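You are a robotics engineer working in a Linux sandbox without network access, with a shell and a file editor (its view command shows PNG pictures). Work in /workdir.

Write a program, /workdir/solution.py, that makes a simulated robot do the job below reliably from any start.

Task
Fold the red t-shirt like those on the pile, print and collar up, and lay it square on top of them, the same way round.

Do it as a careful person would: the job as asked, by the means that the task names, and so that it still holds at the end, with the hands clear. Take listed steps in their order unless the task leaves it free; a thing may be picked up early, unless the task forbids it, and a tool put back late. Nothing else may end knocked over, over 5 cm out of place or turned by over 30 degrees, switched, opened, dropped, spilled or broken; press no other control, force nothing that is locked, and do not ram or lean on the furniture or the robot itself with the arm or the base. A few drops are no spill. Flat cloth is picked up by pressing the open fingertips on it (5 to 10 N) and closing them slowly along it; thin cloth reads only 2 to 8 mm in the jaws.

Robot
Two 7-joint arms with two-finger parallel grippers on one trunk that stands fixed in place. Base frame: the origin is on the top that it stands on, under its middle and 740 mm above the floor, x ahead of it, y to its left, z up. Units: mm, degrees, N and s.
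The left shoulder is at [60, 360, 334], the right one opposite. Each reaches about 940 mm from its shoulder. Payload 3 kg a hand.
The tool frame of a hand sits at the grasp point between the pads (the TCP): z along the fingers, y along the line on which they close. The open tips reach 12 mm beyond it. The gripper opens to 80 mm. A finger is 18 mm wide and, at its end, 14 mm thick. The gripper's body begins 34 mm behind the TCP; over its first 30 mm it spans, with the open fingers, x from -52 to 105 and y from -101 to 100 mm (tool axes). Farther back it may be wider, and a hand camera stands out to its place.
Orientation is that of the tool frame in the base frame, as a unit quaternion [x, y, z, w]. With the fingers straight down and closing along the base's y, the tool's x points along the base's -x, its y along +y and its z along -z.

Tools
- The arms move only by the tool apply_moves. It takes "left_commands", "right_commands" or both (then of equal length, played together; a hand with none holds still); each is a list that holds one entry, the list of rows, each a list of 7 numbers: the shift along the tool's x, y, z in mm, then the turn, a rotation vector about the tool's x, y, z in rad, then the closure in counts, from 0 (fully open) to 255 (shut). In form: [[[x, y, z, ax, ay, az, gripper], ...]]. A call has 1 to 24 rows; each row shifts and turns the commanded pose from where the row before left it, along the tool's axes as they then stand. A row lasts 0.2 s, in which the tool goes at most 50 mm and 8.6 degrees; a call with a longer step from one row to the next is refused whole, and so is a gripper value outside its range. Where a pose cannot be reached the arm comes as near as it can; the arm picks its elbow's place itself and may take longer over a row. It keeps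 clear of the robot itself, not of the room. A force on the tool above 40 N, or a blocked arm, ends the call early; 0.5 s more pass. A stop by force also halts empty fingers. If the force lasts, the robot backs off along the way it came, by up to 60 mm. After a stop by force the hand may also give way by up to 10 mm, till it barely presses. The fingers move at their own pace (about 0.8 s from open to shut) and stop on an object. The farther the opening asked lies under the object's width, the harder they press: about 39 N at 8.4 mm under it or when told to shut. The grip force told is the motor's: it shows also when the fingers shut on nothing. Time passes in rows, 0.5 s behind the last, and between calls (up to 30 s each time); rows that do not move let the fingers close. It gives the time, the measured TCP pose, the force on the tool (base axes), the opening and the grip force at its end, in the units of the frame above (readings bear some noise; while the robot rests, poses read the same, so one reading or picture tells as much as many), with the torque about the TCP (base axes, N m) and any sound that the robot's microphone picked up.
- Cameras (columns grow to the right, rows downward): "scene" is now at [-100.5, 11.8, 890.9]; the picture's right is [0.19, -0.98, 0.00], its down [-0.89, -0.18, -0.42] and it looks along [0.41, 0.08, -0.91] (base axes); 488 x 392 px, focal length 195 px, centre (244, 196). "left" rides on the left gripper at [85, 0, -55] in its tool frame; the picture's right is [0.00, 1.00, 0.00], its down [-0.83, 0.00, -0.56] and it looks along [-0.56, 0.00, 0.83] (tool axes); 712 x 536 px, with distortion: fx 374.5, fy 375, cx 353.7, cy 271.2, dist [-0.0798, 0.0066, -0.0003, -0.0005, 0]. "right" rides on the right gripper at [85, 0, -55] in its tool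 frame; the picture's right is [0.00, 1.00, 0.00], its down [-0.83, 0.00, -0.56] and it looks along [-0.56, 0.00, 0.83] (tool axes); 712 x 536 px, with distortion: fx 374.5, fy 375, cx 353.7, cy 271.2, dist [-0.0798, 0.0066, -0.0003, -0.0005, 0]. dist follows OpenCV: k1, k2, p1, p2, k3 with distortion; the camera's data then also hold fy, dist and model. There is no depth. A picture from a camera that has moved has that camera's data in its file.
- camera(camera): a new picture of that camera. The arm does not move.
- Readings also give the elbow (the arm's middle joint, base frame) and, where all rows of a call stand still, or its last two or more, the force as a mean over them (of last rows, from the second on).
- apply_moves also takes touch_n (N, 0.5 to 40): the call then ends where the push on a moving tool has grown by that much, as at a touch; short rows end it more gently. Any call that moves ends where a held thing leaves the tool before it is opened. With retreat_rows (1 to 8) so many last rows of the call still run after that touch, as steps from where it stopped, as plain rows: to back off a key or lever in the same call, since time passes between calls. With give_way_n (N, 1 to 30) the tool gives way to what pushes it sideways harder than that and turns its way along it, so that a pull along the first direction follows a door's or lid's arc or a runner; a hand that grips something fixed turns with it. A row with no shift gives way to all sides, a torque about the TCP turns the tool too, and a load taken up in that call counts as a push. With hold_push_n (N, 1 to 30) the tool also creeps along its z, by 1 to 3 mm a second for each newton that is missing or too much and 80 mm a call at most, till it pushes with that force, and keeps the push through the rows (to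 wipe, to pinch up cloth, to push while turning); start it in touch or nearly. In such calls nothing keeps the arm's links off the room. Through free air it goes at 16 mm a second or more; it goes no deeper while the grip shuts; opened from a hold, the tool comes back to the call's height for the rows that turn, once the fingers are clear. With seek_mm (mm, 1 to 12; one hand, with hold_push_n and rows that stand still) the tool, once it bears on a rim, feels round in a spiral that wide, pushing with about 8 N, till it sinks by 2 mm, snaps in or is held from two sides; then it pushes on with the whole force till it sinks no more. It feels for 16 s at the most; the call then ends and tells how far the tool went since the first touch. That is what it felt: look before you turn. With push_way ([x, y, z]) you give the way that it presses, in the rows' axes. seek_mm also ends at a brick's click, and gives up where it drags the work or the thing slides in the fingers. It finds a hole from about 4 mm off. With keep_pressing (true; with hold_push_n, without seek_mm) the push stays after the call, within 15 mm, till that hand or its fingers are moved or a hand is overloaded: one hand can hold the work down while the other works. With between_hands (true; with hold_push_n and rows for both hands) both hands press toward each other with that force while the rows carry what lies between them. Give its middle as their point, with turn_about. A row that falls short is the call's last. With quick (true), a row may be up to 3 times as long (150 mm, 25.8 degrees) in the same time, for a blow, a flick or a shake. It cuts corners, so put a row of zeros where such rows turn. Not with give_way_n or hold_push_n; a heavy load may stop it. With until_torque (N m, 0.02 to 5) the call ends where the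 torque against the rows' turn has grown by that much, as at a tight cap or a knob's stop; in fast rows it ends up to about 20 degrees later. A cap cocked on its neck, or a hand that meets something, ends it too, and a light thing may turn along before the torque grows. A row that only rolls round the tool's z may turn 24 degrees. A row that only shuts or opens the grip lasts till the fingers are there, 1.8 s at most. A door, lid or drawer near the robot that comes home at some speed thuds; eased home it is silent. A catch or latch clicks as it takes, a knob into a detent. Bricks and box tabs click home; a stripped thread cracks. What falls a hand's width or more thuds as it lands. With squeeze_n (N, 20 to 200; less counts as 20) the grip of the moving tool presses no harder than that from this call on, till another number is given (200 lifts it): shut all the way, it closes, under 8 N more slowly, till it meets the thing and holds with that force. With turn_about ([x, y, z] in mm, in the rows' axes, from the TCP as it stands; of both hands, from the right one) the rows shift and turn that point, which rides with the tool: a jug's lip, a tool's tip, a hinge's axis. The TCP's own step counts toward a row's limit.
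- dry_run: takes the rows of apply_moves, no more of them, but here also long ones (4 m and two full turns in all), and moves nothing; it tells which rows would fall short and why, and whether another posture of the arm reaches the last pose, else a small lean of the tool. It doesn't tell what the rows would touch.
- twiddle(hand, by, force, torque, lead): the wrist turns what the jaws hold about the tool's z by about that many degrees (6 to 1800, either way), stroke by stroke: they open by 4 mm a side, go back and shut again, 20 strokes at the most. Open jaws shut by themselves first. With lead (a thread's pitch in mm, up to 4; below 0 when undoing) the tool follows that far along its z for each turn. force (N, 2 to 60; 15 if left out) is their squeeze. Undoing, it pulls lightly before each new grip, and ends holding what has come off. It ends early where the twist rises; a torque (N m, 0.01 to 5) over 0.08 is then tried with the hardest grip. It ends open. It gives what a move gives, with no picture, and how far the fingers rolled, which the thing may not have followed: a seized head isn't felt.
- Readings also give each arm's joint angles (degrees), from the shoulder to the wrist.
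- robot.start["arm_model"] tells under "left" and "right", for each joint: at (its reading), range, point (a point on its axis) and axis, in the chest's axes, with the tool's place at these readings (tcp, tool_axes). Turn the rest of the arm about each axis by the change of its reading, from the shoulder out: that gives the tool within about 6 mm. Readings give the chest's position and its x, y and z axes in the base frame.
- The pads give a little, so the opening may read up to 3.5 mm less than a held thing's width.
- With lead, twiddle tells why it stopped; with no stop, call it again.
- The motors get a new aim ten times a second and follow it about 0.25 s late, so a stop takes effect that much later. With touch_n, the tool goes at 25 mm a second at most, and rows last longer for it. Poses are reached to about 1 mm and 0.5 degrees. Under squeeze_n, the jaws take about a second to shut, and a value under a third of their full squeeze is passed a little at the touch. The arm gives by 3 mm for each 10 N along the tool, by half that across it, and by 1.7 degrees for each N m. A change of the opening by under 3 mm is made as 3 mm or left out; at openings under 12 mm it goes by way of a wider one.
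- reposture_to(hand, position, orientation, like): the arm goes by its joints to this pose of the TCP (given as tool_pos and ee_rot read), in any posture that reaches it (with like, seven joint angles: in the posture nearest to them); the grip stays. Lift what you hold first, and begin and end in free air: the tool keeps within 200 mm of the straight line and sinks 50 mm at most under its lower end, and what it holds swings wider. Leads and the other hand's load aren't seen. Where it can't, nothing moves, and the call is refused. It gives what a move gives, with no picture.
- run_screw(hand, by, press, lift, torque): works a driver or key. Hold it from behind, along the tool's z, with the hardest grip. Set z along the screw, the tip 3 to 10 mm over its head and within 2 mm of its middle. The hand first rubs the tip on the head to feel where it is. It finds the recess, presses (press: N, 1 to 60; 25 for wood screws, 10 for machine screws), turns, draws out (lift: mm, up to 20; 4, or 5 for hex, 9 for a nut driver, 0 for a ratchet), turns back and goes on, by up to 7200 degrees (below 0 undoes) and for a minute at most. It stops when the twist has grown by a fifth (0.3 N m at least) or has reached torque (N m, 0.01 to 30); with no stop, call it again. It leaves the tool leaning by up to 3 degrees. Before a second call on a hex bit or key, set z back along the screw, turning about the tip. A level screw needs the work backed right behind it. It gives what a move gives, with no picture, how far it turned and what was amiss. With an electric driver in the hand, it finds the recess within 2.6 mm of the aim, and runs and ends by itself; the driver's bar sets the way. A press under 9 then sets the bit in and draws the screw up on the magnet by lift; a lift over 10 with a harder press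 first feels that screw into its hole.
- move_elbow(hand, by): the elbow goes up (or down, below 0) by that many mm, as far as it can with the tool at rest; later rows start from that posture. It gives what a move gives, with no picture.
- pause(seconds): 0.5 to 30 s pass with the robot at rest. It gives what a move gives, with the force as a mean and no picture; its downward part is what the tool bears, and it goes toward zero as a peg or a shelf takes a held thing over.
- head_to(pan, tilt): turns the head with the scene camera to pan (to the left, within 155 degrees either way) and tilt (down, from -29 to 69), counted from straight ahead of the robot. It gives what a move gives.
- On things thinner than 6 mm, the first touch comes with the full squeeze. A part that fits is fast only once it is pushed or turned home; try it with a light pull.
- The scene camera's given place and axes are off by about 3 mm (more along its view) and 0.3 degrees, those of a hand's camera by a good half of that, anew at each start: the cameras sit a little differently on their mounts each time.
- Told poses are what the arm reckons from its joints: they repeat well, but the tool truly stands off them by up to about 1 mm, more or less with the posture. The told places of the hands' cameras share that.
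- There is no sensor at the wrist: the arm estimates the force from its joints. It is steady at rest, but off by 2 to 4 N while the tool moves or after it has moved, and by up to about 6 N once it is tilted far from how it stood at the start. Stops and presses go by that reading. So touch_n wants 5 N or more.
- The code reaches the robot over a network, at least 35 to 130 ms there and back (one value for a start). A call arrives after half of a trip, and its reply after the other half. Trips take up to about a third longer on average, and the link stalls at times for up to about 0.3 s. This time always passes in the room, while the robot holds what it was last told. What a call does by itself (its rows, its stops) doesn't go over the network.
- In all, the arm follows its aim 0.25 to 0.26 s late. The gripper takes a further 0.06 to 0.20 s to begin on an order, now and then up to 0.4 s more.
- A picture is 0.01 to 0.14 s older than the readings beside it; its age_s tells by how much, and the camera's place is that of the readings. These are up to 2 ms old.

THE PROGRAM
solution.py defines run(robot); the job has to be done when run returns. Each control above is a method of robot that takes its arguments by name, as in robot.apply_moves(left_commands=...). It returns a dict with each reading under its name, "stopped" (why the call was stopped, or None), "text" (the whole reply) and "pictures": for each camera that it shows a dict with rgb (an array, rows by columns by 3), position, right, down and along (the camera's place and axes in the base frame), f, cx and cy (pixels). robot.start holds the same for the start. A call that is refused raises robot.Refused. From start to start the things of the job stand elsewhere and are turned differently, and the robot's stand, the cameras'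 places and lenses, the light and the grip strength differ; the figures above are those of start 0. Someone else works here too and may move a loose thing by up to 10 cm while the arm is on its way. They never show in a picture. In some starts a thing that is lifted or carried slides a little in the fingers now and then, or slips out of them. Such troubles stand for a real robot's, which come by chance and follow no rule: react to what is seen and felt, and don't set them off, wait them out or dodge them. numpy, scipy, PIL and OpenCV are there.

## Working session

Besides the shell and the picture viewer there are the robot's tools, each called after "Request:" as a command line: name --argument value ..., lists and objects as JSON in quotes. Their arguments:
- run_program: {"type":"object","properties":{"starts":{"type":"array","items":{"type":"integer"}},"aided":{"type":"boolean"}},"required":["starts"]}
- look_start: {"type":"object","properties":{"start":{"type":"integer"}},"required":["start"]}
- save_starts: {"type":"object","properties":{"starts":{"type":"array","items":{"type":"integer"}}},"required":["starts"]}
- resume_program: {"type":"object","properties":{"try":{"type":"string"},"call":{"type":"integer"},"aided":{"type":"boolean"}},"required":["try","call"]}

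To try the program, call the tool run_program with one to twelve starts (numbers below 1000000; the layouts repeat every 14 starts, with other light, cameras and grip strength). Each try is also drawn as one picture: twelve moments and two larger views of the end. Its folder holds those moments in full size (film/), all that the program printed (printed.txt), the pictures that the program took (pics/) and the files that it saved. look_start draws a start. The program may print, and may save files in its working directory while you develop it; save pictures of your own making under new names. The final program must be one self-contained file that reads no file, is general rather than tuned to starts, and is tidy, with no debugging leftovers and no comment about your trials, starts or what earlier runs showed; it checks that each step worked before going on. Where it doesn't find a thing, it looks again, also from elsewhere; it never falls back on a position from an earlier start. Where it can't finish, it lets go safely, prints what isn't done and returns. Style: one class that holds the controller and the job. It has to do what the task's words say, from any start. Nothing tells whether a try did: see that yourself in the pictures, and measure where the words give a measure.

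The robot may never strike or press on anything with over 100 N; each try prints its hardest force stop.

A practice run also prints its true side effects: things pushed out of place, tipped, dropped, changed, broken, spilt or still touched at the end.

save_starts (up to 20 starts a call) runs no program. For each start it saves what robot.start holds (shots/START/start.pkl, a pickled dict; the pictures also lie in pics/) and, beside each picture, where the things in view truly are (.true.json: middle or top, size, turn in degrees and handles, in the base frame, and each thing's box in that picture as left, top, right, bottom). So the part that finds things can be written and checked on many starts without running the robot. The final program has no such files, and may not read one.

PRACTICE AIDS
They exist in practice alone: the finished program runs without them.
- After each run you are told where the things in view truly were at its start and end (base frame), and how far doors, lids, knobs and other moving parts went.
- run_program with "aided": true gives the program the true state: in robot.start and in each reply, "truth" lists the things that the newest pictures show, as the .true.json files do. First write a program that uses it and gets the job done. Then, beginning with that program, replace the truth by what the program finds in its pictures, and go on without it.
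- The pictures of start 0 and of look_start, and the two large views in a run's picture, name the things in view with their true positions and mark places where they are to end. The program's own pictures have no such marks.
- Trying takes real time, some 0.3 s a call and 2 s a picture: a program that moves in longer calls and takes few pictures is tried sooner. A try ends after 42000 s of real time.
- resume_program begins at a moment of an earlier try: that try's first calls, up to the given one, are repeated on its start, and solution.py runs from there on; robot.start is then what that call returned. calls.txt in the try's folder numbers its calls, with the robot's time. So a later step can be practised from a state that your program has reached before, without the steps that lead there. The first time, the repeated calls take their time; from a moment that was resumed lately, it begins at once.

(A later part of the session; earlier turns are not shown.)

Request:
run_program --starts '[8400,8401,8402,8403,8404,8405,8406,8407,8408,8409,8410,8411]' --aided false

```text
start 8400: the program ran to its end; ended at 158 s after 86 calls; force stops 0; side effects: none; picture: runs/067_start8400/film.png
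truly, at the start (base frame, mm): red t-shirt middle [326.0, 57.0, 2.0], its own corners (two of the hem, then the upper outer ends) [[576.0, -80.0, 2.0], [536.0, 250.0, 2.0], [182.0, 294.0, 3.0], [242.0, -207.0, 3.0]], the middle of its top edge [125.0, 33.0, 2.0], 100% lying open; folded red t-shirt middle [289.0, 529.0, 52.0], turned 76.0 degrees; folded red t-shirt middle [288.0, 542.0, 31.0], turned 77.0 degrees; folded red t-shirt middle [281.0, 536.0, 10.0], turned 74.0 degrees
truly, at the end (base frame, mm): red t-shirt middle [305.0, 527.0, 77.0], its own corners (two of the hem, then the upper outer ends) [[201.0, 518.0, 65.0], [232.0, 572.0, 72.0], [251.0, 494.0, 80.0], [256.0, 539.0, 79.0]], the middle of its top edge [198.0, 564.0, 64.0], 27% lying open; folded red t-shirt middle [289.0, 529.0, 52.0], turned 76.0 degrees; folded red t-shirt middle [288.0, 542.0, 31.0], turned 77.0 degrees; folded red t-shirt middle [281.0, 536.0, 10.0], turned 74.0 degrees
Done: the folded shirt lies 7 mm and 5 degrees off the pile, with 13 mm overhang.

start 8401: the program ran to its end; ended at 149 s after 86 calls; force stops 0; side effects: none; picture: runs/067_start8401/film.png
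truly, at the start (base frame, mm): red t-shirt middle [312.0, -3.0, 2.0], its own corners (two of the hem, then the upper outer ends) [[565.0, -135.0, 2.0], [518.0, 195.0, 2.0], [163.0, 231.0, 2.0], [234.0, -269.0, 3.0]], the middle of its top edge [111.0, -31.0, 2.0], 100% lying open; folded red t-shirt middle [304.0, 461.0, 52.0], turned 77.0 degrees; folded red t-shirt middle [303.0, 475.0, 31.0], turned 78.0 degrees; folded red t-shirt middle [297.0, 468.0, 10.0], turned 76.0 degrees
truly, at the end (base frame, mm): red t-shirt middle [313.0, 456.0, 73.0], its own corners (two of the hem, then the upper outer ends) [[212.0, 435.0, 68.0], [233.0, 504.0, 73.0], [247.0, 433.0, 75.0], [254.0, 495.0, 71.0]], the middle of its top edge [203.0, 494.0, 64.0], 30% lying open; folded red t-shirt middle [304.0, 461.0, 52.0], turned 77.0 degrees; folded red t-shirt middle [303.0, 475.0, 31.0], turned 78.0 degrees; folded red t-shirt middle [297.0, 468.0, 10.0], turned 76.0 degrees
Done: the folded shirt lies 6 mm and 4 degrees off the pile, with 18 mm overhang.

start 8402: the program ran to its end; ended at 146 s after 85 calls; force stops 0; side effects: none; picture: runs/067_start8402/film.png
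truly, at the start (base frame, mm): red t-shirt middle [282.0, -34.0, 2.0], its own corners (two of the hem, then the upper outer ends) [[530.0, -174.0, 2.0], [494.0, 157.0, 2.0], [141.0, 205.0, 3.0], [197.0, -296.0, 2.0]], the middle of its top edge [80.0, -56.0, 2.0], 100% lying open; folded red t-shirt middle [403.0, 420.0, 52.0], turned 114.0 degrees; folded red t-shirt middle [397.0, 430.0, 31.0], turned 115.0 degrees; folded red t-shirt middle [394.0, 420.0, 10.0], turned 113.0 degrees
truly, at the end (base frame, mm): red t-shirt middle [411.0, 432.0, 77.0], its own corners (two of the hem, then the upper outer ends) [[348.0, 397.0, 67.0], [346.0, 418.0, 75.0], [382.0, 363.0, 83.0], [364.0, 428.0, 84.0]], the middle of its top edge [297.0, 403.0, 64.0], 28% lying open; folded red t-shirt middle [403.0, 420.0, 52.0], turned 114.0 degrees; folded red t-shirt middle [397.0, 430.0, 31.0], turned 115.0 degrees; folded red t-shirt middle [394.0, 420.0, 10.0], turned 113.0 degrees
Done: the folded shirt lies 17 mm and 5 degrees off the pile, with 20 mm overhang.

start 8403: the program ran to its end; ended at 158 s after 86 calls; force stops 0; side effects: none; picture: runs/067_start8403/film.png
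truly, at the start (base frame, mm): red t-shirt middle [312.0, -2.0, 2.0], its own corners (two of the hem, then the upper outer ends) [[548.0, -162.0, 2.0], [538.0, 171.0, 2.0], [190.0, 247.0, 3.0], [205.0, -258.0, 3.0]], the middle of its top edge [109.0, -8.0, 2.0], 100% lying open; folded red t-shirt middle [315.0, 447.0, 52.0], turned 98.0 degrees; folded red t-shirt middle [309.0, 448.0, 31.0], turned 99.0 degrees; folded red t-shirt middle [304.0, 441.0, 10.0], turned 97.0 degrees
truly, at the end (base frame, mm): red t-shirt middle [325.0, 449.0, 77.0], its own corners (two of the hem, then the upper outer ends) [[232.0, 380.0, 64.0], [243.0, 449.0, 73.0], [280.0, 400.0, 88.0], [281.0, 428.0, 74.0]], the middle of its top edge [219.0, 448.0, 64.0], 27% lying open; folded red t-shirt middle [315.0, 447.0, 52.0], turned 98.0 degrees; folded red t-shirt middle [309.0, 448.0, 31.0], turned 99.0 degrees; folded red t-shirt middle [304.0, 441.0, 10.0], turned 97.0 degrees
Done: the folded shirt lies 12 mm and 6 degrees off the pile, with 12 mm overhang.

start 8404: the program ran to its end; ended at 152 s after 86 calls; force stops 0; side effects: none; picture: runs/067_start8404/film.png
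truly, at the start (base frame, mm): red t-shirt middle [279.0, 17.0, 2.0], its own corners (two of the hem, then the upper outer ends) [[547.0, -81.0, 2.0], [458.0, 240.0, 2.0], [101.0, 230.0, 3.0], [236.0, -256.0, 3.0]], the middle of its top edge [84.0, -37.0, 2.0], 100% lying open; folded red t-shirt middle [292.0, 472.0, 52.0], turned 122.0 degrees; folded red t-shirt middle [285.0, 472.0, 10.0], turned 120.0 degrees
truly, at the end (base frame, mm): red t-shirt middle [306.0, 483.0, 77.0], its own corners (two of the hem, then the upper outer ends) [[243.0, 423.0, 70.0], [247.0, 456.0, 74.0], [297.0, 412.0, 78.0], [257.0, 499.0, 84.0]], the middle of its top edge [203.0, 430.0, 64.0], 27% lying open; folded red t-shirt middle [293.0, 472.0, 52.0], turned 122.0 degrees; folded red t-shirt middle [287.0, 480.0, 31.0], turned 123.0 degrees; folded red t-shirt middle [285.0, 472.0, 10.0], turned 120.0 degrees
Done: the folded shirt lies 10 mm and 2 degrees off the pile, with 12 mm overhang.

start 8405: the program ran to its end; ended at 148 s after 86 calls; force stops 0; side effects: none; picture: runs/067_start8405/film.png
truly, at the start (base frame, mm): red t-shirt middle [286.0, 2.0, 2.0], its own corners (two of the hem, then the upper outer ends) [[533.0, -141.0, 2.0], [500.0, 191.0, 2.0], [147.0, 242.0, 3.0], [196.0, -260.0, 3.0]], the middle of its top edge [84.0, -17.0, 2.0], 100% lying open; folded red t-shirt middle [324.0, 521.0, 52.0], turned 82.0 degrees; folded red t-shirt middle [321.0, 533.0, 31.0], turned 83.0 degrees; folded red t-shirt middle [315.0, 530.0, 10.0], turned 81.0 degrees
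truly, at the end (base frame, mm): red t-shirt middle [337.0, 524.0, 76.0], its own corners (two of the hem, then the upper outer ends) [[245.0, 518.0, 69.0], [245.0, 554.0, 72.0], [276.0, 478.0, 76.0], [298.0, 575.0, 74.0]], the middle of its top edge [230.0, 539.0, 64.0], 27% lying open; folded red t-shirt middle [324.0, 521.0, 52.0], turned 82.0 degrees; folded red t-shirt middle [321.0, 533.0, 31.0], turned 83.0 degrees; folded red t-shirt middle [315.0, 530.0, 10.0], turned 81.0 degrees
Done: the folded shirt lies 11 mm and 1 degrees off the pile, with 9 mm overhang.

start 8406: the program ran to its end; ended at 118 s after 72 calls; force stops 0; side effects: kids tee is still touched; picture: runs/067_start8406/film.png
truly, at the start (base frame, mm): red t-shirt middle [314.0, 23.0, 2.0], its own corners (two of the hem, then the upper outer ends) [[549.0, -139.0, 2.0], [542.0, 194.0, 2.0], [194.0, 273.0, 3.0], [205.0, -232.0, 3.0]], the middle of its top edge [111.0, 19.0, 2.0], 100% lying open; folded red t-shirt middle [371.0, 461.0, 52.0], turned 87.0 degrees; folded red t-shirt middle [367.0, 469.0, 31.0], turned 88.0 degrees; folded red t-shirt middle [362.0, 465.0, 10.0], turned 86.0 degrees
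truly, at the end (base frame, mm): red t-shirt middle [340.0, -87.0, 7.0], its own corners (two of the hem, then the upper outer ends) [[570.0, -114.0, 2.0], [569.0, -64.0, 2.0], [226.0, -133.0, 4.0], [226.0, -12.0, 1.0]], the middle of its top edge [141.0, -82.0, 2.0], 49% lying open
Setback: stopped in row 1 (left hand): the arm was blocked (arm near the other arm); the commanded pose is now the measured one.
Not done: fold the lower half under, lay it square on the pile. Reason: stopped in row 1 (left hand): the arm was blocked (arm near the other arm); the commanded pose is now the measured one.

start 8407: the program ran to its end; ended at 146 s after 84 calls; force stops 0; side effects: none; picture: runs/067_start8407/film.png
truly, at the start (base frame, mm): red t-shirt middle [272.0, 2.0, 2.0], its own corners (two of the hem, then the upper outer ends) [[499.0, -170.0, 2.0], [507.0, 163.0, 2.0], [163.0, 257.0, 3.0], [152.0, -247.0, 3.0]], the middle of its top edge [69.0, 7.0, 2.0], 100% lying open; folded red t-shirt middle [376.0, 391.0, 52.0], turned 64.0 degrees; folded red t-shirt middle [378.0, 395.0, 31.0], turned 65.0 degrees; folded red t-shirt middle [371.0, 391.0, 10.0], turned 63.0 degrees
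truly, at the end (base frame, mm): red t-shirt middle [383.0, 385.0, 77.0], its own corners (two of the hem, then the upper outer ends) [[292.0, 410.0, 64.0], [332.0, 431.0, 77.0], [306.0, 378.0, 86.0], [349.0, 394.0, 75.0]], the middle of its top edge [275.0, 421.0, 64.0], 29% lying open; folded red t-shirt middle [376.0, 391.0, 52.0], turned 64.0 degrees; folded red t-shirt middle [378.0, 395.0, 31.0], turned 65.0 degrees; folded red t-shirt middle [371.0, 391.0, 10.0], turned 63.0 degrees
Done: the folded shirt lies 11 mm and 4 degrees off the pile, with 13 mm overhang.

start 8408: the program ran to its end; ended at 157 s after 86 calls; force stops 0; side effects: none; picture: runs/067_start8408/film.png
truly, at the start (base frame, mm): red t-shirt middle [289.0, -25.0, 2.0], its own corners (two of the hem, then the upper outer ends) [[523.0, -188.0, 2.0], [518.0, 145.0, 2.0], [170.0, 225.0, 3.0], [178.0, -279.0, 3.0]], the middle of its top edge [86.0, -28.0, 2.0], 100% lying open; folded red t-shirt middle [337.0, 457.0, 52.0], turned 82.0 degrees; folded red t-shirt middle [335.0, 469.0, 31.0], turned 83.0 degrees; folded red t-shirt middle [329.0, 466.0, 10.0], turned 80.0 degrees
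truly, at the end (base frame, mm): red t-shirt middle [351.0, 455.0, 77.0], its own corners (two of the hem, then the upper outer ends) [[250.0, 442.0, 73.0], [268.0, 487.0, 76.0], [303.0, 413.0, 87.0], [303.0, 452.0, 73.0]], the middle of its top edge [240.0, 474.0, 64.0], 28% lying open; folded red t-shirt middle [337.0, 457.0, 52.0], turned 82.0 degrees; folded red t-shirt middle [335.0, 469.0, 31.0], turned 83.0 degrees; folded red t-shirt middle [329.0, 466.0, 10.0], turned 80.0 degrees
Done: the folded shirt lies 10 mm and 2 degrees off the pile, with 12 mm overhang.

start 8409: the program ran to its end; ended at 151 s after 82 calls; force stops 0; side effects: none; picture: runs/067_start8409/film.png
truly, at the start (base frame, mm): red t-shirt middle [276.0, -40.0, 2.0], its own corners (two of the hem, then the upper outer ends) [[548.0, -128.0, 2.0], [446.0, 189.0, 2.0], [92.0, 166.0, 2.0], [244.0, -315.0, 3.0]], the middle of its top edge [83.0, -102.0, 2.0], 100% lying open; folded red t-shirt middle [364.0, 357.0, 52.0], turned 99.0 degrees; folded red t-shirt middle [358.0, 358.0, 31.0], turned 100.0 degrees; folded red t-shirt middle [353.0, 351.0, 10.0], turned 97.0 degrees
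truly, at the end (base frame, mm): red t-shirt middle [369.0, 357.0, 75.0], its own corners (two of the hem, then the upper outer ends) [[284.0, 316.0, 68.0], [278.0, 358.0, 78.0], [319.0, 307.0, 80.0], [321.0, 342.0, 68.0]], the middle of its top edge [264.0, 353.0, 67.0], 27% lying open; folded red t-shirt middle [364.0, 357.0, 52.0], turned 99.0 degrees; folded red t-shirt middle [358.0, 358.0, 31.0], turned 100.0 degrees; folded red t-shirt middle [353.0, 351.0, 10.0], turned 97.0 degrees
Done: the folded shirt lies 9 mm and 4 degrees off the pile, with 8 mm overhang.

start 8410: the program ran to its end; ended at 151 s after 86 calls; force stops 0; side effects: none; picture: runs/067_start8410/film.png
truly, at the start (base frame, mm): red t-shirt middle [288.0, -27.0, 2.0], its own corners (two of the hem, then the upper outer ends) [[558.0, -118.0, 2.0], [461.0, 200.0, 2.0], [105.0, 181.0, 3.0], [253.0, -302.0, 3.0]], the middle of its top edge [94.0, -86.0, 2.0], 100% lying open; folded red t-shirt middle [327.0, 459.0, 52.0], turned 61.0 degrees; folded red t-shirt middle [329.0, 463.0, 31.0], turned 62.0 degrees; folded red t-shirt middle [322.0, 460.0, 10.0], turned 59.0 degrees
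truly, at the end (base frame, mm): red t-shirt middle [338.0, 454.0, 76.0], its own corners (two of the hem, then the upper outer ends) [[238.0, 467.0, 67.0], [276.0, 525.0, 68.0], [272.0, 443.0, 85.0], [317.0, 474.0, 72.0]], the middle of its top edge [249.0, 518.0, 64.0], 28% lying open; folded red t-shirt middle [327.0, 459.0, 52.0], turned 61.0 degrees; folded red t-shirt middle [329.0, 463.0, 31.0], turned 62.0 degrees; folded red t-shirt middle [322.0, 460.0, 10.0], turned 59.0 degrees
Done: the folded shirt lies 10 mm and 5 degrees off the pile, with 13 mm overhang.

start 8411: the program ran to its end; ended at 141 s after 82 calls; force stops 0; side effects: none; picture: runs/067_start8411/film.png
truly, at the start (base frame, mm): red t-shirt middle [322.0, -65.0, 2.0], its own corners (two of the hem, then the upper outer ends) [[576.0, -194.0, 2.0], [525.0, 135.0, 2.0], [170.0, 167.0, 3.0], [248.0, -332.0, 3.0]], the middle of its top edge [122.0, -96.0, 2.0], 100% lying open; folded red t-shirt middle [438.0, 259.0, 52.0], turned 87.0 degrees; folded red t-shirt middle [435.0, 268.0, 31.0], turned 88.0 degrees; folded red t-shirt middle [430.0, 264.0, 10.0], turned 86.0 degrees
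truly, at the end (base frame, mm): red t-shirt middle [448.0, 256.0, 77.0], its own corners (two of the hem, then the upper outer ends) [[346.0, 213.0, 67.0], [369.0, 271.0, 74.0], [400.0, 213.0, 83.0], [412.0, 257.0, 69.0]], the middle of its top edge [335.0, 271.0, 64.0], 27% lying open; folded red t-shirt middle [438.0, 259.0, 52.0], turned 87.0 degrees; folded red t-shirt middle [435.0, 268.0, 31.0], turned 88.0 degrees; folded red t-shirt middle [430.0, 264.0, 10.0], turned 86.0 degrees
Done: the folded shirt lies 8 mm and 2 degrees off the pile, with 7 mm overhang.
```

```bash
cd /workdir && cat runs/067_start8406/calls.txt | cut -c1-260 | tail -30; ls runs/067_start8406 runs/067_start8406/film; python3 dev/ev.py 067; python3 dev/edges.py 067
```

```text
43 70.9 s apply_moves
44 71.9 s apply_moves
45 74.0 s apply_moves
46 75.1 s pause
47 78.3 s apply_moves
48 81.3 s apply_moves
49 82.5 s apply_moves
50 83.7 s apply_moves
51 86.8 s apply_moves
52 88.2 s reposture_to
53 89.5 s reposture_to
54 89.6 s camera
55 95.8 s apply_moves
56 96.8 s apply_moves
57 96.9 s camera
58 99.2 s apply_moves
59 99.3 s camera
60 104.7 s apply_moves
61 108.8 s apply_moves
62 108.9 s camera
63 110.4 s apply_moves
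64 111.1 s apply_moves
65 111.8 s apply_moves
66 112.5 s apply_moves
67 113.2 s apply_moves
68 113.9 s apply_moves
69 114.6 s apply_moves
70 115.4 s apply_moves
71 116.2 s apply_moves
72 118.0 s apply_moves
runs/067_start8406:
calls.txt
film
film.png
pics
printed.txt
solution.py

runs/067_start8406/film:
00_0s.png
01_6s.png
02_24s.png
03_29s.png
04_40s.png
05_45s.png
06_63s.png
07_69s.png
08_81s.png
09_96s.png
10_109s.png
11_118s.png
  8400 L0  L/R 99 -88 fold 87 -83 along -105 128 size 187x232 strip 166 168 177
  8401 L1  L/R 100 -110 fold 86 -92 along -119 119 size 210x238 strip 174 176 176
  8402 L2  L/R 109 -90 fold 93 -79 along -117 118 size 199x235 strip 174 170 171
  8403 L3  L/R 97 -96 fold 83 -83 along -111 110 size 193x221 strip 170 171 172
  8404 L4  L/R 97 -88 fold 88 -80 along -109 121 size 185x230 strip 170 168 168
  8405 L5  L/R 95 -93 fold 86 -80 along -113 117 size 187x230 strip 166 166 172
  8406 L6  L/R 88 -84 fold 87 -77 along -103 101 size 172x204 strip 166 168 177
  8407 L7  L/R 87 -103 fold 87 -90 along -124 114 size 191x238 strip 172 172 182
  8408 L8  L/R 96 -92 fold 87 -88 along -111 123 size 188x234 strip 170 172 178
  8409 L9  L/R 97 -92 fold 84 -87 along -116 106 size 189x222 strip 174 176 178
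  8410 L10 L/R 101 -98 fold 87 -92 along -110 119 size 200x230 strip 170 174 180
  8411 L11 L/R 100 -91 fold 89 -87 along -117 114 size 191x231 strip 170 171 177
[  97.2  -93.9   87.1  -84.9 -113.   115.8  191.1  228.8  170.1  171.   175.8]
[5.5 6.9 2.4 5.1 5.7 7.  8.8 9.  2.8 2.9 3.8]
```

View /workdir/runs/067_start8406/film.png

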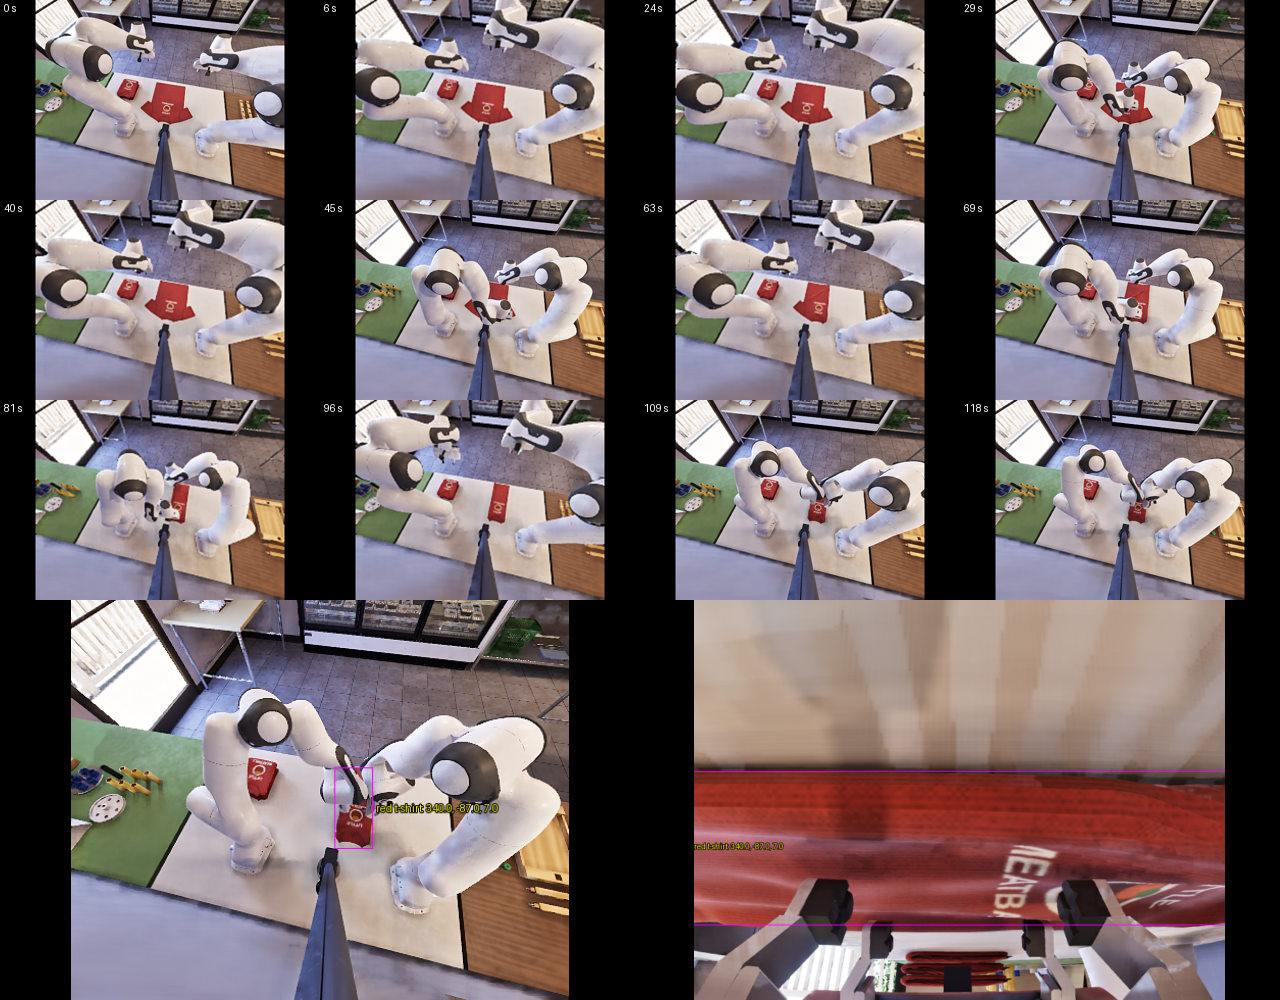

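```bash
cd /workdir && cat dev/hooks.py; cat dev/final.py; ls dev
```

```text
import time as _time, pickle as _pickle, sys as _sys
np.set_printoptions(precision=1, suppress=True, linewidth=250)
_t0=_time.time()
def _trace(s,part):
    l=s.state
    f=_sys._getframe(2)
    while f.f_code.co_name=='travel': f=f.f_back
    who=f.f_code.co_name+':'+str(f.f_lineno)
    out=[]
    for h in part[-1]:
        p,R=s.pose(h); e=p-part[-1][h][0]; a=np.degrees((R.inv()*part[-1][h][1]).magnitude())
        out.append(f"{h[0]}: {p.round().astype(int).tolist()}"+(f" OFF{e.round().astype(int).tolist()},{a:.0f}" if np.linalg.norm(e)>3.5 or a>2 else '')+f" F{np.round(l[h+'_ft_force']).astype(int).tolist()} g{l[h+'_finger_gap']} j{np.round(l[h+'_joint angles']).astype(int).tolist()} ex{l[h+'_elbow'][0]:.0f} |")
    print(f"[{l['time']:.1f} {_time.time()-_t0:.0f}s] {who} n{len(part)}",*[o.replace(', ',',') for o in out],l['stopped'] or '')
    extra=[x for x in l['text'].splitlines() if not x.startswith(('left','right','chest','time','head','stops so'))]
    if extra: print('TEXT',who,' / '.join(extra))
ShirtFolder.trace=_trace
def _note(s,**v): print('  NOTE',*[f"{k}={np.round(x,2) if not isinstance(x,(str,dict,type(None))) else x}" for k,x in v.items()])
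ShirtFolder.note=_note
def _picture(s,camera):
    r=s.robot.camera(camera=camera)
    t=r.get('truth') or []
    if isinstance(t,dict): t=t['things']
    seen=set()
    for x in t:
        if x['name'] in seen: continue
        seen.add(x['name'])
        if 'shirt' in x['name']: print('   truth',camera,str({k:(np.round(x[k]).astype(int).tolist() if k not in('name','lies_open') else x[k]) for k in x if k not in('box','size','tilt','foot_top_z')}).replace(', ',','))
    return dict(r['pictures'][camera],camera=camera)
ShirtFolder.picture=_picture
def _dump(s):
    import gzip
    _pickle.dump({k:v for k,v in vars(s).items() if k not in('robot','state')},gzip.open(f"state_{s.state['time']:.0f}.pkl",'wb'))
_next=ShirtFolder.next_step
def _next2(s): _dump(s); _next(s)
ShirtFolder.next_step=_next2
def run(robot):
    try: ShirtFolder(robot).run()
    finally: print(' '*2600)
import re
s=open('/workdir/dev/main.py').read()
s=s.replace('''
    def trace(self, part):
        pass

    def note(self, **values):
        pass
''','')
s=''.join(l for l in s.splitlines(True) if not re.match(r'\s*self\.(note|trace)\(',l))
assert 'trace' not in s and 'note(' not in s
open('/workdir/solution.py','w').write(s)
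base.py
bias.py
clear.py
e1.py
e2.py
e3.py
ed.py
edges.py
ev.py
fault.py
final.py
final_027.py
final_038.py
final_045.py
final_067.py
gaps.py
hang.py
hang2.py
hooks.py
kin.py
main.py
main_020.py
main_037.py
main_046.py
mkvar.py
mock.py
mont.py
reg.py
rv.py
slv.py
strip.py
sum.sh
sv.py
t_clear.py
t_post.py
util.py
var.py
x.sh
y.py
z.py
z2.py
```

View /workdir/runs/067_start8406/film/11_118s.png

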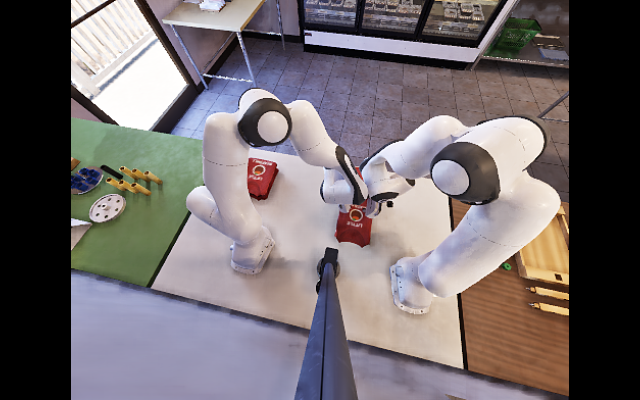

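View /tmp/e.png

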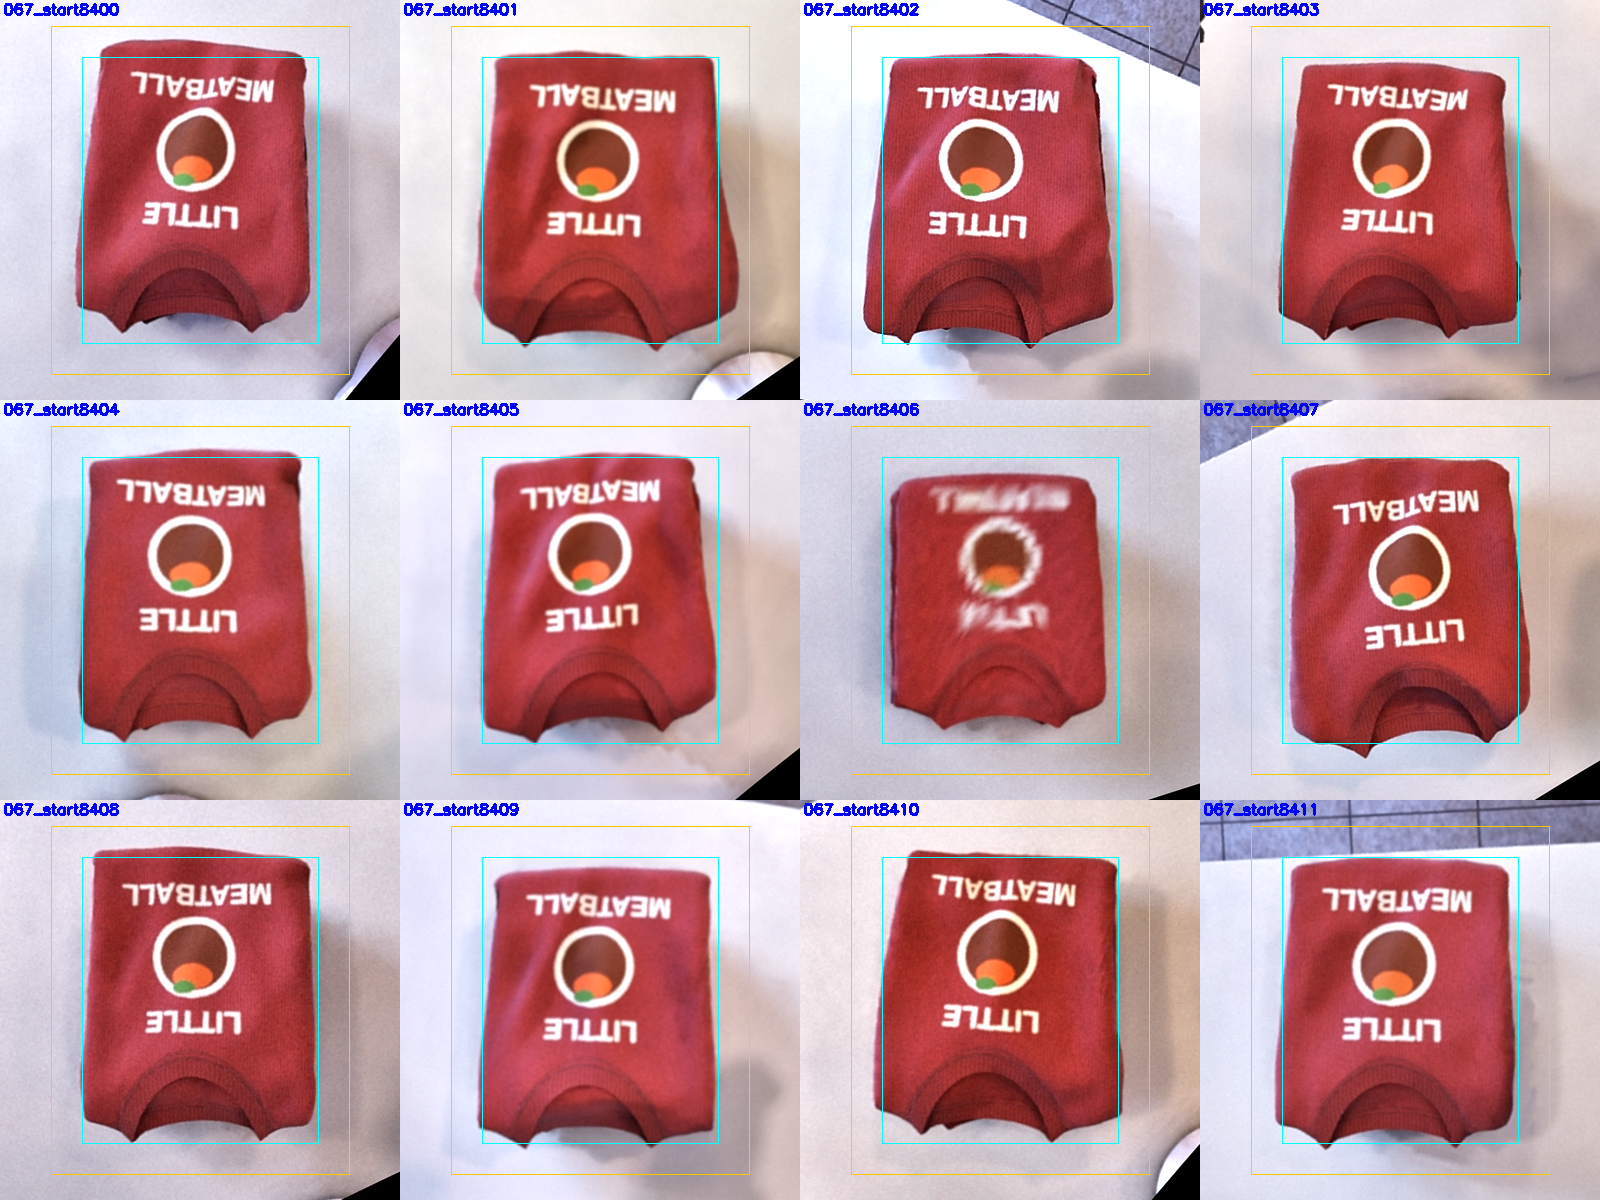

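```bash
cd /workdir && cat dev/x.sh; sed -n 1,60p dev/z2.py; cat > solution.py <<'E'
def run(robot):
    print(robot.start["text"])
E
```

```text
cat dev/main.py dev/hooks.py > solution.py; cat >> solution.py <<E
def run(robot):
    s=ShirtFolder(robot); s.gap={h:40 for h in HANDS}
    try: $1
    except RuntimeError as e: pass
E

def bench2(robot,trials):
    s=ShirtFolder(robot); s.gap={h:40 for h in HANDS}
    ShirtFolder.trace=lambda *a:None
    P=s.poses(); yaw=np.mean([wrap(split_turn(h,P[h][1])[0]-180) for h in HANDS])
    base={h:np.append(P[h][0][:2],yaw) for h in HANDS}
    for gap,force,da,dc in trials:
        poses={h:(spot(base[h],da*k,dc*k,14),fingers_down(yaw+180)) for k,h in enumerate(HANDS)}
        s.travel(s.shifted(poses,55*UP),gap=gap)
        s.travel(*[s.shifted(poses,k*UP) for k in (35,20,10,5,3,2,1,0)])
        s.travel(s.poses(),least_rows=2,hold_push_n=force)
        a=[(s.state[h+'_finger_gap'],s.state[h+'_tool_pos'][2],s.state[h+'_ft_force'][2]) for h in HANDS]
        pressed=s.poses(); t=s.state['time']
        s.travel(s.shifted(pressed,np.append(-(gap/2-2)*axes(yaw)[1],0)),least_rows=5,gap=0,hold_push_n=force)
        b=[(s.state[h+'_finger_gap'],s.state[h+'_tool_pos'][2],s.state[h+'_grip_force']) for h in HANDS]
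        print((gap,force,da,dc),a,b,round(s.state['time']-t,1)); robot.camera(camera='right')
        s.travel(pressed,least_rows=5,gap=gap+10,hold_push_n=7)
        s.travel(s.shifted(poses,55*UP)); robot.camera(camera='right')
```

Request:
resume_program --try "067_start8406" --call 61

```text
start 8406: the program ran to its end; ended at 109 s after 0 calls; force stops 0; side effects: none; picture: runs/068_start8406/film.png
truly, at the start (base frame, mm): red t-shirt middle [314.0, 23.0, 2.0], its own corners (two of the hem, then the upper outer ends) [[549.0, -139.0, 2.0], [542.0, 194.0, 2.0], [194.0, 273.0, 3.0], [205.0, -232.0, 3.0]], the middle of its top edge [111.0, 19.0, 2.0], 100% lying open; folded red t-shirt middle [371.0, 461.0, 52.0], turned 87.0 degrees; folded red t-shirt middle [367.0, 469.0, 31.0], turned 88.0 degrees; folded red t-shirt middle [362.0, 465.0, 10.0], turned 86.0 degrees
truly, at the end (base frame, mm): red t-shirt middle [340.0, -87.0, 7.0], its own corners (two of the hem, then the upper outer ends) [[570.0, -114.0, 2.0], [569.0, -64.0, 2.0], [226.0, -133.0, 4.0], [226.0, -12.0, 1.0]], the middle of its top edge [141.0, -82.0, 2.0], 49% lying open
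time: 108.8
left_tool_pos: [355.3, -46.2, 72.0]
left_ee_rot: [0.703, 0.684, -0.141, 0.135]
left_ft_force: [-1.3, -0.7, -0.3]
left_ft_torque: [-0.05, -0.11, 0.08]
left_finger_gap: 48.4
left_grip_force: 0.1
left_joint angles: [21.0, 24.9, 35.8, 141.6, 49.1, 0.1, -88.7]
left_elbow: [223.1, 246.0, 592.9]
right_tool_pos: [353.1, -126.4, 72.5]
right_ee_rot: [-0.684, 0.702, 0.137, 0.145]
right_ft_force: [-0.4, 0.9, -1.2]
right_ft_torque: [0.02, -0.19, 0.2]
right_finger_gap: 48.1
right_grip_force: 0.2
right_joint angles: [39.1, 8.6, 3.6, 155.4, 92.6, 15.5, -136.3]
right_elbow: [156.8, -275.0, 634.1]
left joints allow a turn about the tool's z of: [220.0, 0.0]
right joints allow a turn about the tool's z of: [250.0, -70.0]
chest position: [-0.1, -0.1, 334.2]
chest axes: [[1.0, 0.0, 0.0], [0.0, 1.0, 0.0], [0.0, 0.0, 1.0]]
head pan, tilt: [12.4, 63.9]
```

Request:
resume_program --try "067_start8406" --call 63

```text
start 8406: the program ran to its end; ended at 110 s after 0 calls; force stops 0; side effects: kids tee is still touched; picture: runs/069_start8406/film.png
truly, at the start (base frame, mm): red t-shirt middle [314.0, 23.0, 2.0], its own corners (two of the hem, then the upper outer ends) [[549.0, -139.0, 2.0], [542.0, 194.0, 2.0], [194.0, 273.0, 3.0], [205.0, -232.0, 3.0]], the middle of its top edge [111.0, 19.0, 2.0], 100% lying open; folded red t-shirt middle [371.0, 461.0, 52.0], turned 87.0 degrees; folded red t-shirt middle [367.0, 469.0, 31.0], turned 88.0 degrees; folded red t-shirt middle [362.0, 465.0, 10.0], turned 86.0 degrees
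truly, at the end (base frame, mm): red t-shirt middle [340.0, -87.0, 7.0], its own corners (two of the hem, then the upper outer ends) [[570.0, -114.0, 2.0], [569.0, -64.0, 2.0], [226.0, -133.0, 4.0], [226.0, -12.0, 1.0]], the middle of its top edge [141.0, -82.0, 2.0], 49% lying open
time: 110.4
left_tool_pos: [354.9, -45.8, 30.5]
left_ee_rot: [0.703, 0.683, -0.14, 0.142]
left_ft_force: [-1.0, 0.6, -0.9]
left_ft_torque: [-0.16, -0.18, 0.03]
left_finger_gap: 48.4
left_grip_force: 0.1
left_joint angles: [16.8, 35.3, 39.7, 139.4, 48.0, -8.4, -92.8]
left_elbow: [269.1, 242.0, 554.9]
right_tool_pos: [353.9, -125.2, 31.0]
right_ee_rot: [-0.684, 0.702, 0.14, 0.141]
right_ft_force: [-0.6, -0.1, -0.9]
right_ft_torque: [0.06, -0.26, 0.12]
right_finger_gap: 48.1
right_grip_force: 0.2
right_joint angles: [38.9, 17.8, 3.2, 150.2, 104.1, 16.0, -149.1]
right_elbow: [192.8, -247.0, 610.1]
left joints allow a turn about the tool's z of: [230.0, 0.0]
right joints allow a turn about the tool's z of: [350.0, -60.0]
chest position: [-0.1, -0.1, 334.2]
chest axes: [[1.0, 0.0, 0.0], [0.0, 1.0, 0.0], [0.0, 0.0, 1.0]]
head pan, tilt: [12.4, 63.9]
stops so far: 1
stopped in row 5 (left hand): the arm was blocked (arm near the other arm); the commanded pose is now the measured one
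```

```bash
cd /workdir && for d in runs/065_start5606 runs/065_start5603 runs/065_start5612; do echo $d; grep -n -B4 -A5 "lift_by_middle" $d/printed.txt | grep -v truth | grep -v TEXT | cut -c1-250 | head -12; done; cat dev/kin.py | head -60
```

```text
runs/065_start5606
115-  NOTE score=0.73 design=[406.6 453.7  -3. ]
116-  NOTE pile=[370.8 459.7  -3. ] size=[221.1 183.9] top=55 at=[36.  -4.1]
117:[103.6 566s] lift_by_middle:599 n16 l: [411,74,203] F[-1,1,-1] g79.9 j[51,-8,-13,152,40,26,-86] ex99 | r: [417,-234,201] F[1,-1,-2] g33.3 j[19,-17,-6,161,36,37,-106] ex48 | 
119-[107.8 569s] approach:206 n5 l: [352,-42,72] F[-1,1,0] g48.1 j[18,25,39,143,49,-2,-87] ex227 | r: [355,-122,73] F[1,-2,-2] g48.5 j[38,9,5,155,89,16,-135] ex158 | 
122-  NOTE astray=[0. 0. 0. 0.]
123-[110.1 592s] press_on:201 n8 l: [354,-42,20] F[-1,1,1] g48.1 j[14,39,42,140,46,-12,-90] ex284 | r: [355,-122,20] F[0,-2,2] g48.5 j[37,20,4,148,106,17,-154] ex205 | 
--
127-[113.2 663s] pinch:216 n5 l: [355,-44,19] F[0,1,6] g5.9 j[14,39,42,139,45,-12,-90] ex285 | r: [355,-121,19] F[2,-2,8] g5.5 j[38,21,4,148,105,16,-152] ex206 | 
129-  NOTE gaps=[5.9 5.5]
130:[117.6 754s] lift_by_middle:601 n14 l: [394,-41,257] F[-2,0,-3] g5.9 j[5,-6,44,141,45,30,-77] ex81 | r: [394,-122,257] OFF[-1,0,-4],1 F[1,0,-3] g5.5 j[27,-22,4,157,42,39,-93] ex21 | 
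133-  NOTE astray=[0. 0. 0. 0.]
134-[123.3 869s] lay_on_pile:615 n24 l: [296,490,296] F[0,2,-4] g5.2 j[-23,-2,-6,133,0,113,-105] ex120 | r: [294,409,299] F[2,-2,-4] g5.2 j[51,54,20,57,50,73,-27] ex230 | 
runs/065_start5603
83-  NOTE score=0.76 design=[351.7 444.8   8. ]
84-  NOTE pile=[314.4 443.6   8. ] size=[221.4 184. ] top=56 at=[37.2 -4. ]
85:[97.2 578s] lift_by_middle:599 n16 l: [409,70,202] F[0,-1,1] g79.9 j[52,-7,-13,152,40,25,-87] ex100 | r: [414,-238,201] F[0,0,2] g33.2 j[12,-18,2,161,40,38,-109] ex42 | 
86-[100.6 580s] approach:206 n5 l: [352,-44,73] F[-1,-3,1] g48.3 j[18,25,39,143,46,-3,-84] ex228 | r: [353,-123,73] F[1,0,2] g48.1 j[30,9,13,156,88,15,-135] ex162 | 
88-  NOTE astray=[310.5   0.    0.    0. ]
89-[102.8 604s] press_on:201 n8 l: [352,-44,20] F[1,-2,2] g48.3 j[16,38,40,140,43,-11,-87] ex279 | r: [353,-124,19] F[0,3,5] g48.1 j[30,21,12,148,105,14,-155] ex214 | 
90-[103.8 620s] press_on:202 n2 l: [352,-45,19] F[0,-1,6] g48.3 j[16,38,40,140,43,-11,-87] ex279 | r: [353,-124,19] F[-2,0,9] g48.1 j[30,21,12,148,105,14,-155] ex215 | 
91-[106.7 686s] pinch:216 n5 l: [352,-46,19] F[1,-3,8] g7.3 j[16,38,40,140,43,-12,-87] ex281 | r: [353,-123,19] F[1,0,8] g7.3 j[30,21,12,148,105,14,-155] ex215 | 
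92-  NOTE gaps=[7.3 7.3]
93:[111.2 782s] lift_by_middle:601 n14 l: [393,-42,257] OFF[1,0,-4],0 F[0,0,0] g7.3 j[2,-6,47,141,47,30,-78] ex79 | r: [392,-123,260] F[0,0,0] g7.0 j[20,-23,10,157,44,41,-94] ex10 | 
95-  NOTE astray=[0. 0. 0. 0.]
96-[116.8 882s] lay_on_pile:615 n24 l: [239,456,300] F[-2,-3,0] g6.5 j[-30,-14,-4,145,5,112,-99] ex60 | r: [254,377,299] F[0,2,0] g6.2 j[47,51,26,63,44,79,-32] ex233 | 
runs/065_start5612
82-  NOTE score=0.74 design=[398.3 398.6  33.5]
83-  NOTE pile=[365.4 384.3  33.5] size=[220.3 183.7] top=56 at=[35.3 -6.2]
84:[100.8 606s] lift_by_middle:599 n14 l: [412,70,201] F[1,-1,2] g80.0 j[47,-7,-9,152,41,26,-87] ex100 | r: [416,-239,200] F[1,2,-2] g32.6 j[11,-17,2,160,39,38,-109] ex45 | 
85-[104.2 608s] approach:206 n5 l: [353,-45,74] F[1,-2,1] g47.8 j[18,26,40,143,49,-3,-87] ex229 | r: [354,-124,73] F[0,-1,-1] g48.2 j[29,9,13,156,87,15,-134] ex163 | 
88-  NOTE astray=[0. 0. 0. 0.]
89-[106.5 635s] press_on:201 n8 l: [353,-45,19] F[1,-2,8] g47.8 j[16,38,40,139,46,-11,-90] ex279 | r: [355,-125,19] F[1,-1,3] g48.2 j[29,21,12,148,105,14,-155] ex216 | 
90-[107.5 657s] press_on:202 n2 l: [353,-45,19] F[1,-2,7] g47.8 j[16,38,40,139,46,-11,-90] ex279 | r: [355,-125,19] F[1,-2,6] g48.2 j[29,21,12,148,105,14,-155] ex217 | 
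91-[110.7 728s] pinch:216 n5 l: [354,-46,19] F[2,0,8] g7.2 j[17,38,40,139,46,-11,-89] ex279 | r: [355,-124,19] F[1,-1,6] g7.2 j[29,21,12,148,105,14,-155] ex217 | 
92-  NOTE gaps=[7.2 7.2]
93:[115.9 843s] lift_by_middle:601 n14 l: [392,-43,257] OFF[-1,1,-3],0 F[1,-2,0] g6.4 j[6,-6,43,141,46,30,-78] ex80 | r: [392,-124,259] F[-1,1,0] g7.0 j[20,-23,11,157,45,40,-95] ex9 | 
95-  NOTE astray=[0. 0. 0. 0.]
96-[121.7 945s] lay_on_pile:615 n24 l: [271,371,300] F[3,-4,3] g6.2 j[-25,-25,-9,156,28,104,-78] ex3 | r: [316,302,300] F[6,3,1] g6.8 j[45,60,24,44,32,106,-42] ex257 | 
import numpy as np, pickle
from scipy.spatial.transform import Rotation as Rot
from scipy.optimize import least_squares
M=pickle.load(open('/workdir/shots/0/start.pkl','rb'))['arm_model']
def fk(h,q):
    m=M[h]; R=np.eye(3); t=np.zeros(3); pts=[]
    for a,p,q0,qi in zip(m['axis'],m['point'],m['at'],q):
        p=np.array(p); pts.append(R@p+t+[0,0,334])
        Ri=Rot.from_rotvec(np.array(a)*np.radians(qi-q0)).as_matrix()
        t=t+R@(p-Ri@p); R=R@Ri
    return R@np.array(m['tcp'])+t+[0,0,334], R@np.array(m['tool_axes']).T, np.array(pts)
def ik(h,p,R,q0=None,j3=0):
    m=M[h]
    if q0 is None:
        sg=1 if h=='left' else -1
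        az=np.degrees(np.arctan2(p[1]-360*sg,p[0]-60)); y=R.apply([0,1,0]); yaw=np.degrees(np.arctan2(-y[0],y[1]))
        j1=-sg*az; j7=(sg*yaw+j1+225)%360-225
        q0=[j1,10,0,130,0,40,j7]
    def f(q):
        t,Q,_=fk(h,q); return np.r_[t-p,300*(Rot.from_matrix(Q)*R.inv()).as_rotvec(),0.3*(q[2]-j3)]
    r=least_squares(f,q0); return r.x, fk(h,r.x)[2]
```

Request:
resume_program --try "067_start8406" --call 60

```text
start 8406: the program ran to its end; ended at 105 s after 0 calls; force stops 0; side effects: none; picture: runs/070_start8406/film.png
truly, at the start (base frame, mm): red t-shirt middle [314.0, 23.0, 2.0], its own corners (two of the hem, then the upper outer ends) [[549.0, -139.0, 2.0], [542.0, 194.0, 2.0], [194.0, 273.0, 3.0], [205.0, -232.0, 3.0]], the middle of its top edge [111.0, 19.0, 2.0], 100% lying open; folded red t-shirt middle [371.0, 461.0, 52.0], turned 87.0 degrees; folded red t-shirt middle [367.0, 469.0, 31.0], turned 88.0 degrees; folded red t-shirt middle [362.0, 465.0, 10.0], turned 86.0 degrees
truly, at the end (base frame, mm): red t-shirt middle [340.0, -87.0, 7.0], its own corners (two of the hem, then the upper outer ends) [[570.0, -114.0, 2.0], [569.0, -64.0, 2.0], [226.0, -133.0, 4.0], [226.0, -12.0, 1.0]], the middle of its top edge [141.0, -82.0, 2.0], 49% lying open; folded red t-shirt middle [371.0, 461.0, 52.0], turned 87.0 degrees; folded red t-shirt middle [367.0, 469.0, 31.0], turned 88.0 degrees; folded red t-shirt middle [362.0, 465.0, 10.0], turned 86.0 degrees
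time: 104.7
left_tool_pos: [419.3, 69.3, 201.0]
left_ee_rot: [0.702, 0.683, -0.145, 0.139]
left_ft_force: [-1.0, 0.2, 2.1]
left_ft_torque: [-0.03, -0.14, 0.02]
left_finger_gap: 77.4
left_grip_force: 0.1
left_joint angles: [48.1, -5.4, -11.0, 149.8, 40.9, 27.7, -89.9]
left_elbow: [106.1, 333.0, 655.9]
right_tool_pos: [410.7, -240.3, 201.1]
right_ee_rot: [-0.684, 0.702, 0.14, 0.141]
right_ft_force: [-0.4, -0.4, -0.2]
right_ft_torque: [0.24, -0.09, 0.03]
right_finger_gap: 33.4
right_grip_force: 0.2
right_joint angles: [19.2, -18.9, -5.9, 162.2, 35.9, 36.1, -104.2]
right_elbow: [38.8, -376.0, 660.1]
left joints allow a turn about the tool's z of: [120.0, -210.0]
right joints allow a turn about the tool's z of: [230.0, -170.0]
chest position: [-0.1, -0.1, 334.2]
chest axes: [[1.0, 0.0, 0.0], [0.0, 1.0, 0.0], [0.0, 0.0, 1.0]]
head pan, tilt: [12.4, 63.9]
```

Request:
resume_program --try "067_start8406" --call 58

```text
start 8406: the program ran to its end; ended at 99 s after 0 calls; force stops 0; side effects: none; picture: runs/071_start8406/film.png
truly, at the start (base frame, mm): red t-shirt middle [314.0, 23.0, 2.0], its own corners (two of the hem, then the upper outer ends) [[549.0, -139.0, 2.0], [542.0, 194.0, 2.0], [194.0, 273.0, 3.0], [205.0, -232.0, 3.0]], the middle of its top edge [111.0, 19.0, 2.0], 100% lying open; folded red t-shirt middle [371.0, 461.0, 52.0], turned 87.0 degrees; folded red t-shirt middle [367.0, 469.0, 31.0], turned 88.0 degrees; folded red t-shirt middle [362.0, 465.0, 10.0], turned 86.0 degrees
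truly, at the end (base frame, mm): red t-shirt middle [340.0, -87.0, 7.0], its own corners (two of the hem, then the upper outer ends) [[570.0, -114.0, 2.0], [569.0, -64.0, 2.0], [226.0, -133.0, 4.0], [226.0, -12.0, 1.0]], the middle of its top edge [141.0, -82.0, 2.0], 49% lying open; folded red t-shirt middle [371.0, 461.0, 52.0], turned 87.0 degrees; folded red t-shirt middle [367.0, 469.0, 31.0], turned 88.0 degrees; folded red t-shirt middle [362.0, 465.0, 10.0], turned 86.0 degrees
time: 99.2
left_tool_pos: [404.7, 541.1, 344.8]
left_ee_rot: [-0.148, 0.965, -0.033, -0.215]
left_ft_force: [-0.4, -1.1, 0.9]
left_ft_torque: [0.12, -0.32, 0.01]
left_finger_gap: 77.4
left_grip_force: 0.1
left_joint angles: [-10.9, -12.6, -14.0, 127.6, -5.8, 89.6, -5.2]
left_elbow: [65.1, 381.0, 659.9]
right_tool_pos: [525.9, -96.7, 452.6]
right_ee_rot: [1.0, -0.002, -0.001, 0.001]
right_ft_force: [0.3, 0.4, -1.1]
right_ft_torque: [0.11, -0.04, 0.06]
right_finger_gap: 33.4
right_grip_force: 0.2
right_joint angles: [21.7, -5.0, 7.5, 106.5, 0.6, 78.6, -150.8]
right_elbow: [105.8, -330.0, 656.1]
left joints allow a turn about the tool's z of: [210.0, -120.0]
chest position: [-0.1, -0.1, 334.2]
chest axes: [[1.0, 0.0, 0.0], [0.0, 1.0, 0.0], [0.0, 0.0, 1.0]]
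head pan, tilt: [12.4, 63.9]
```

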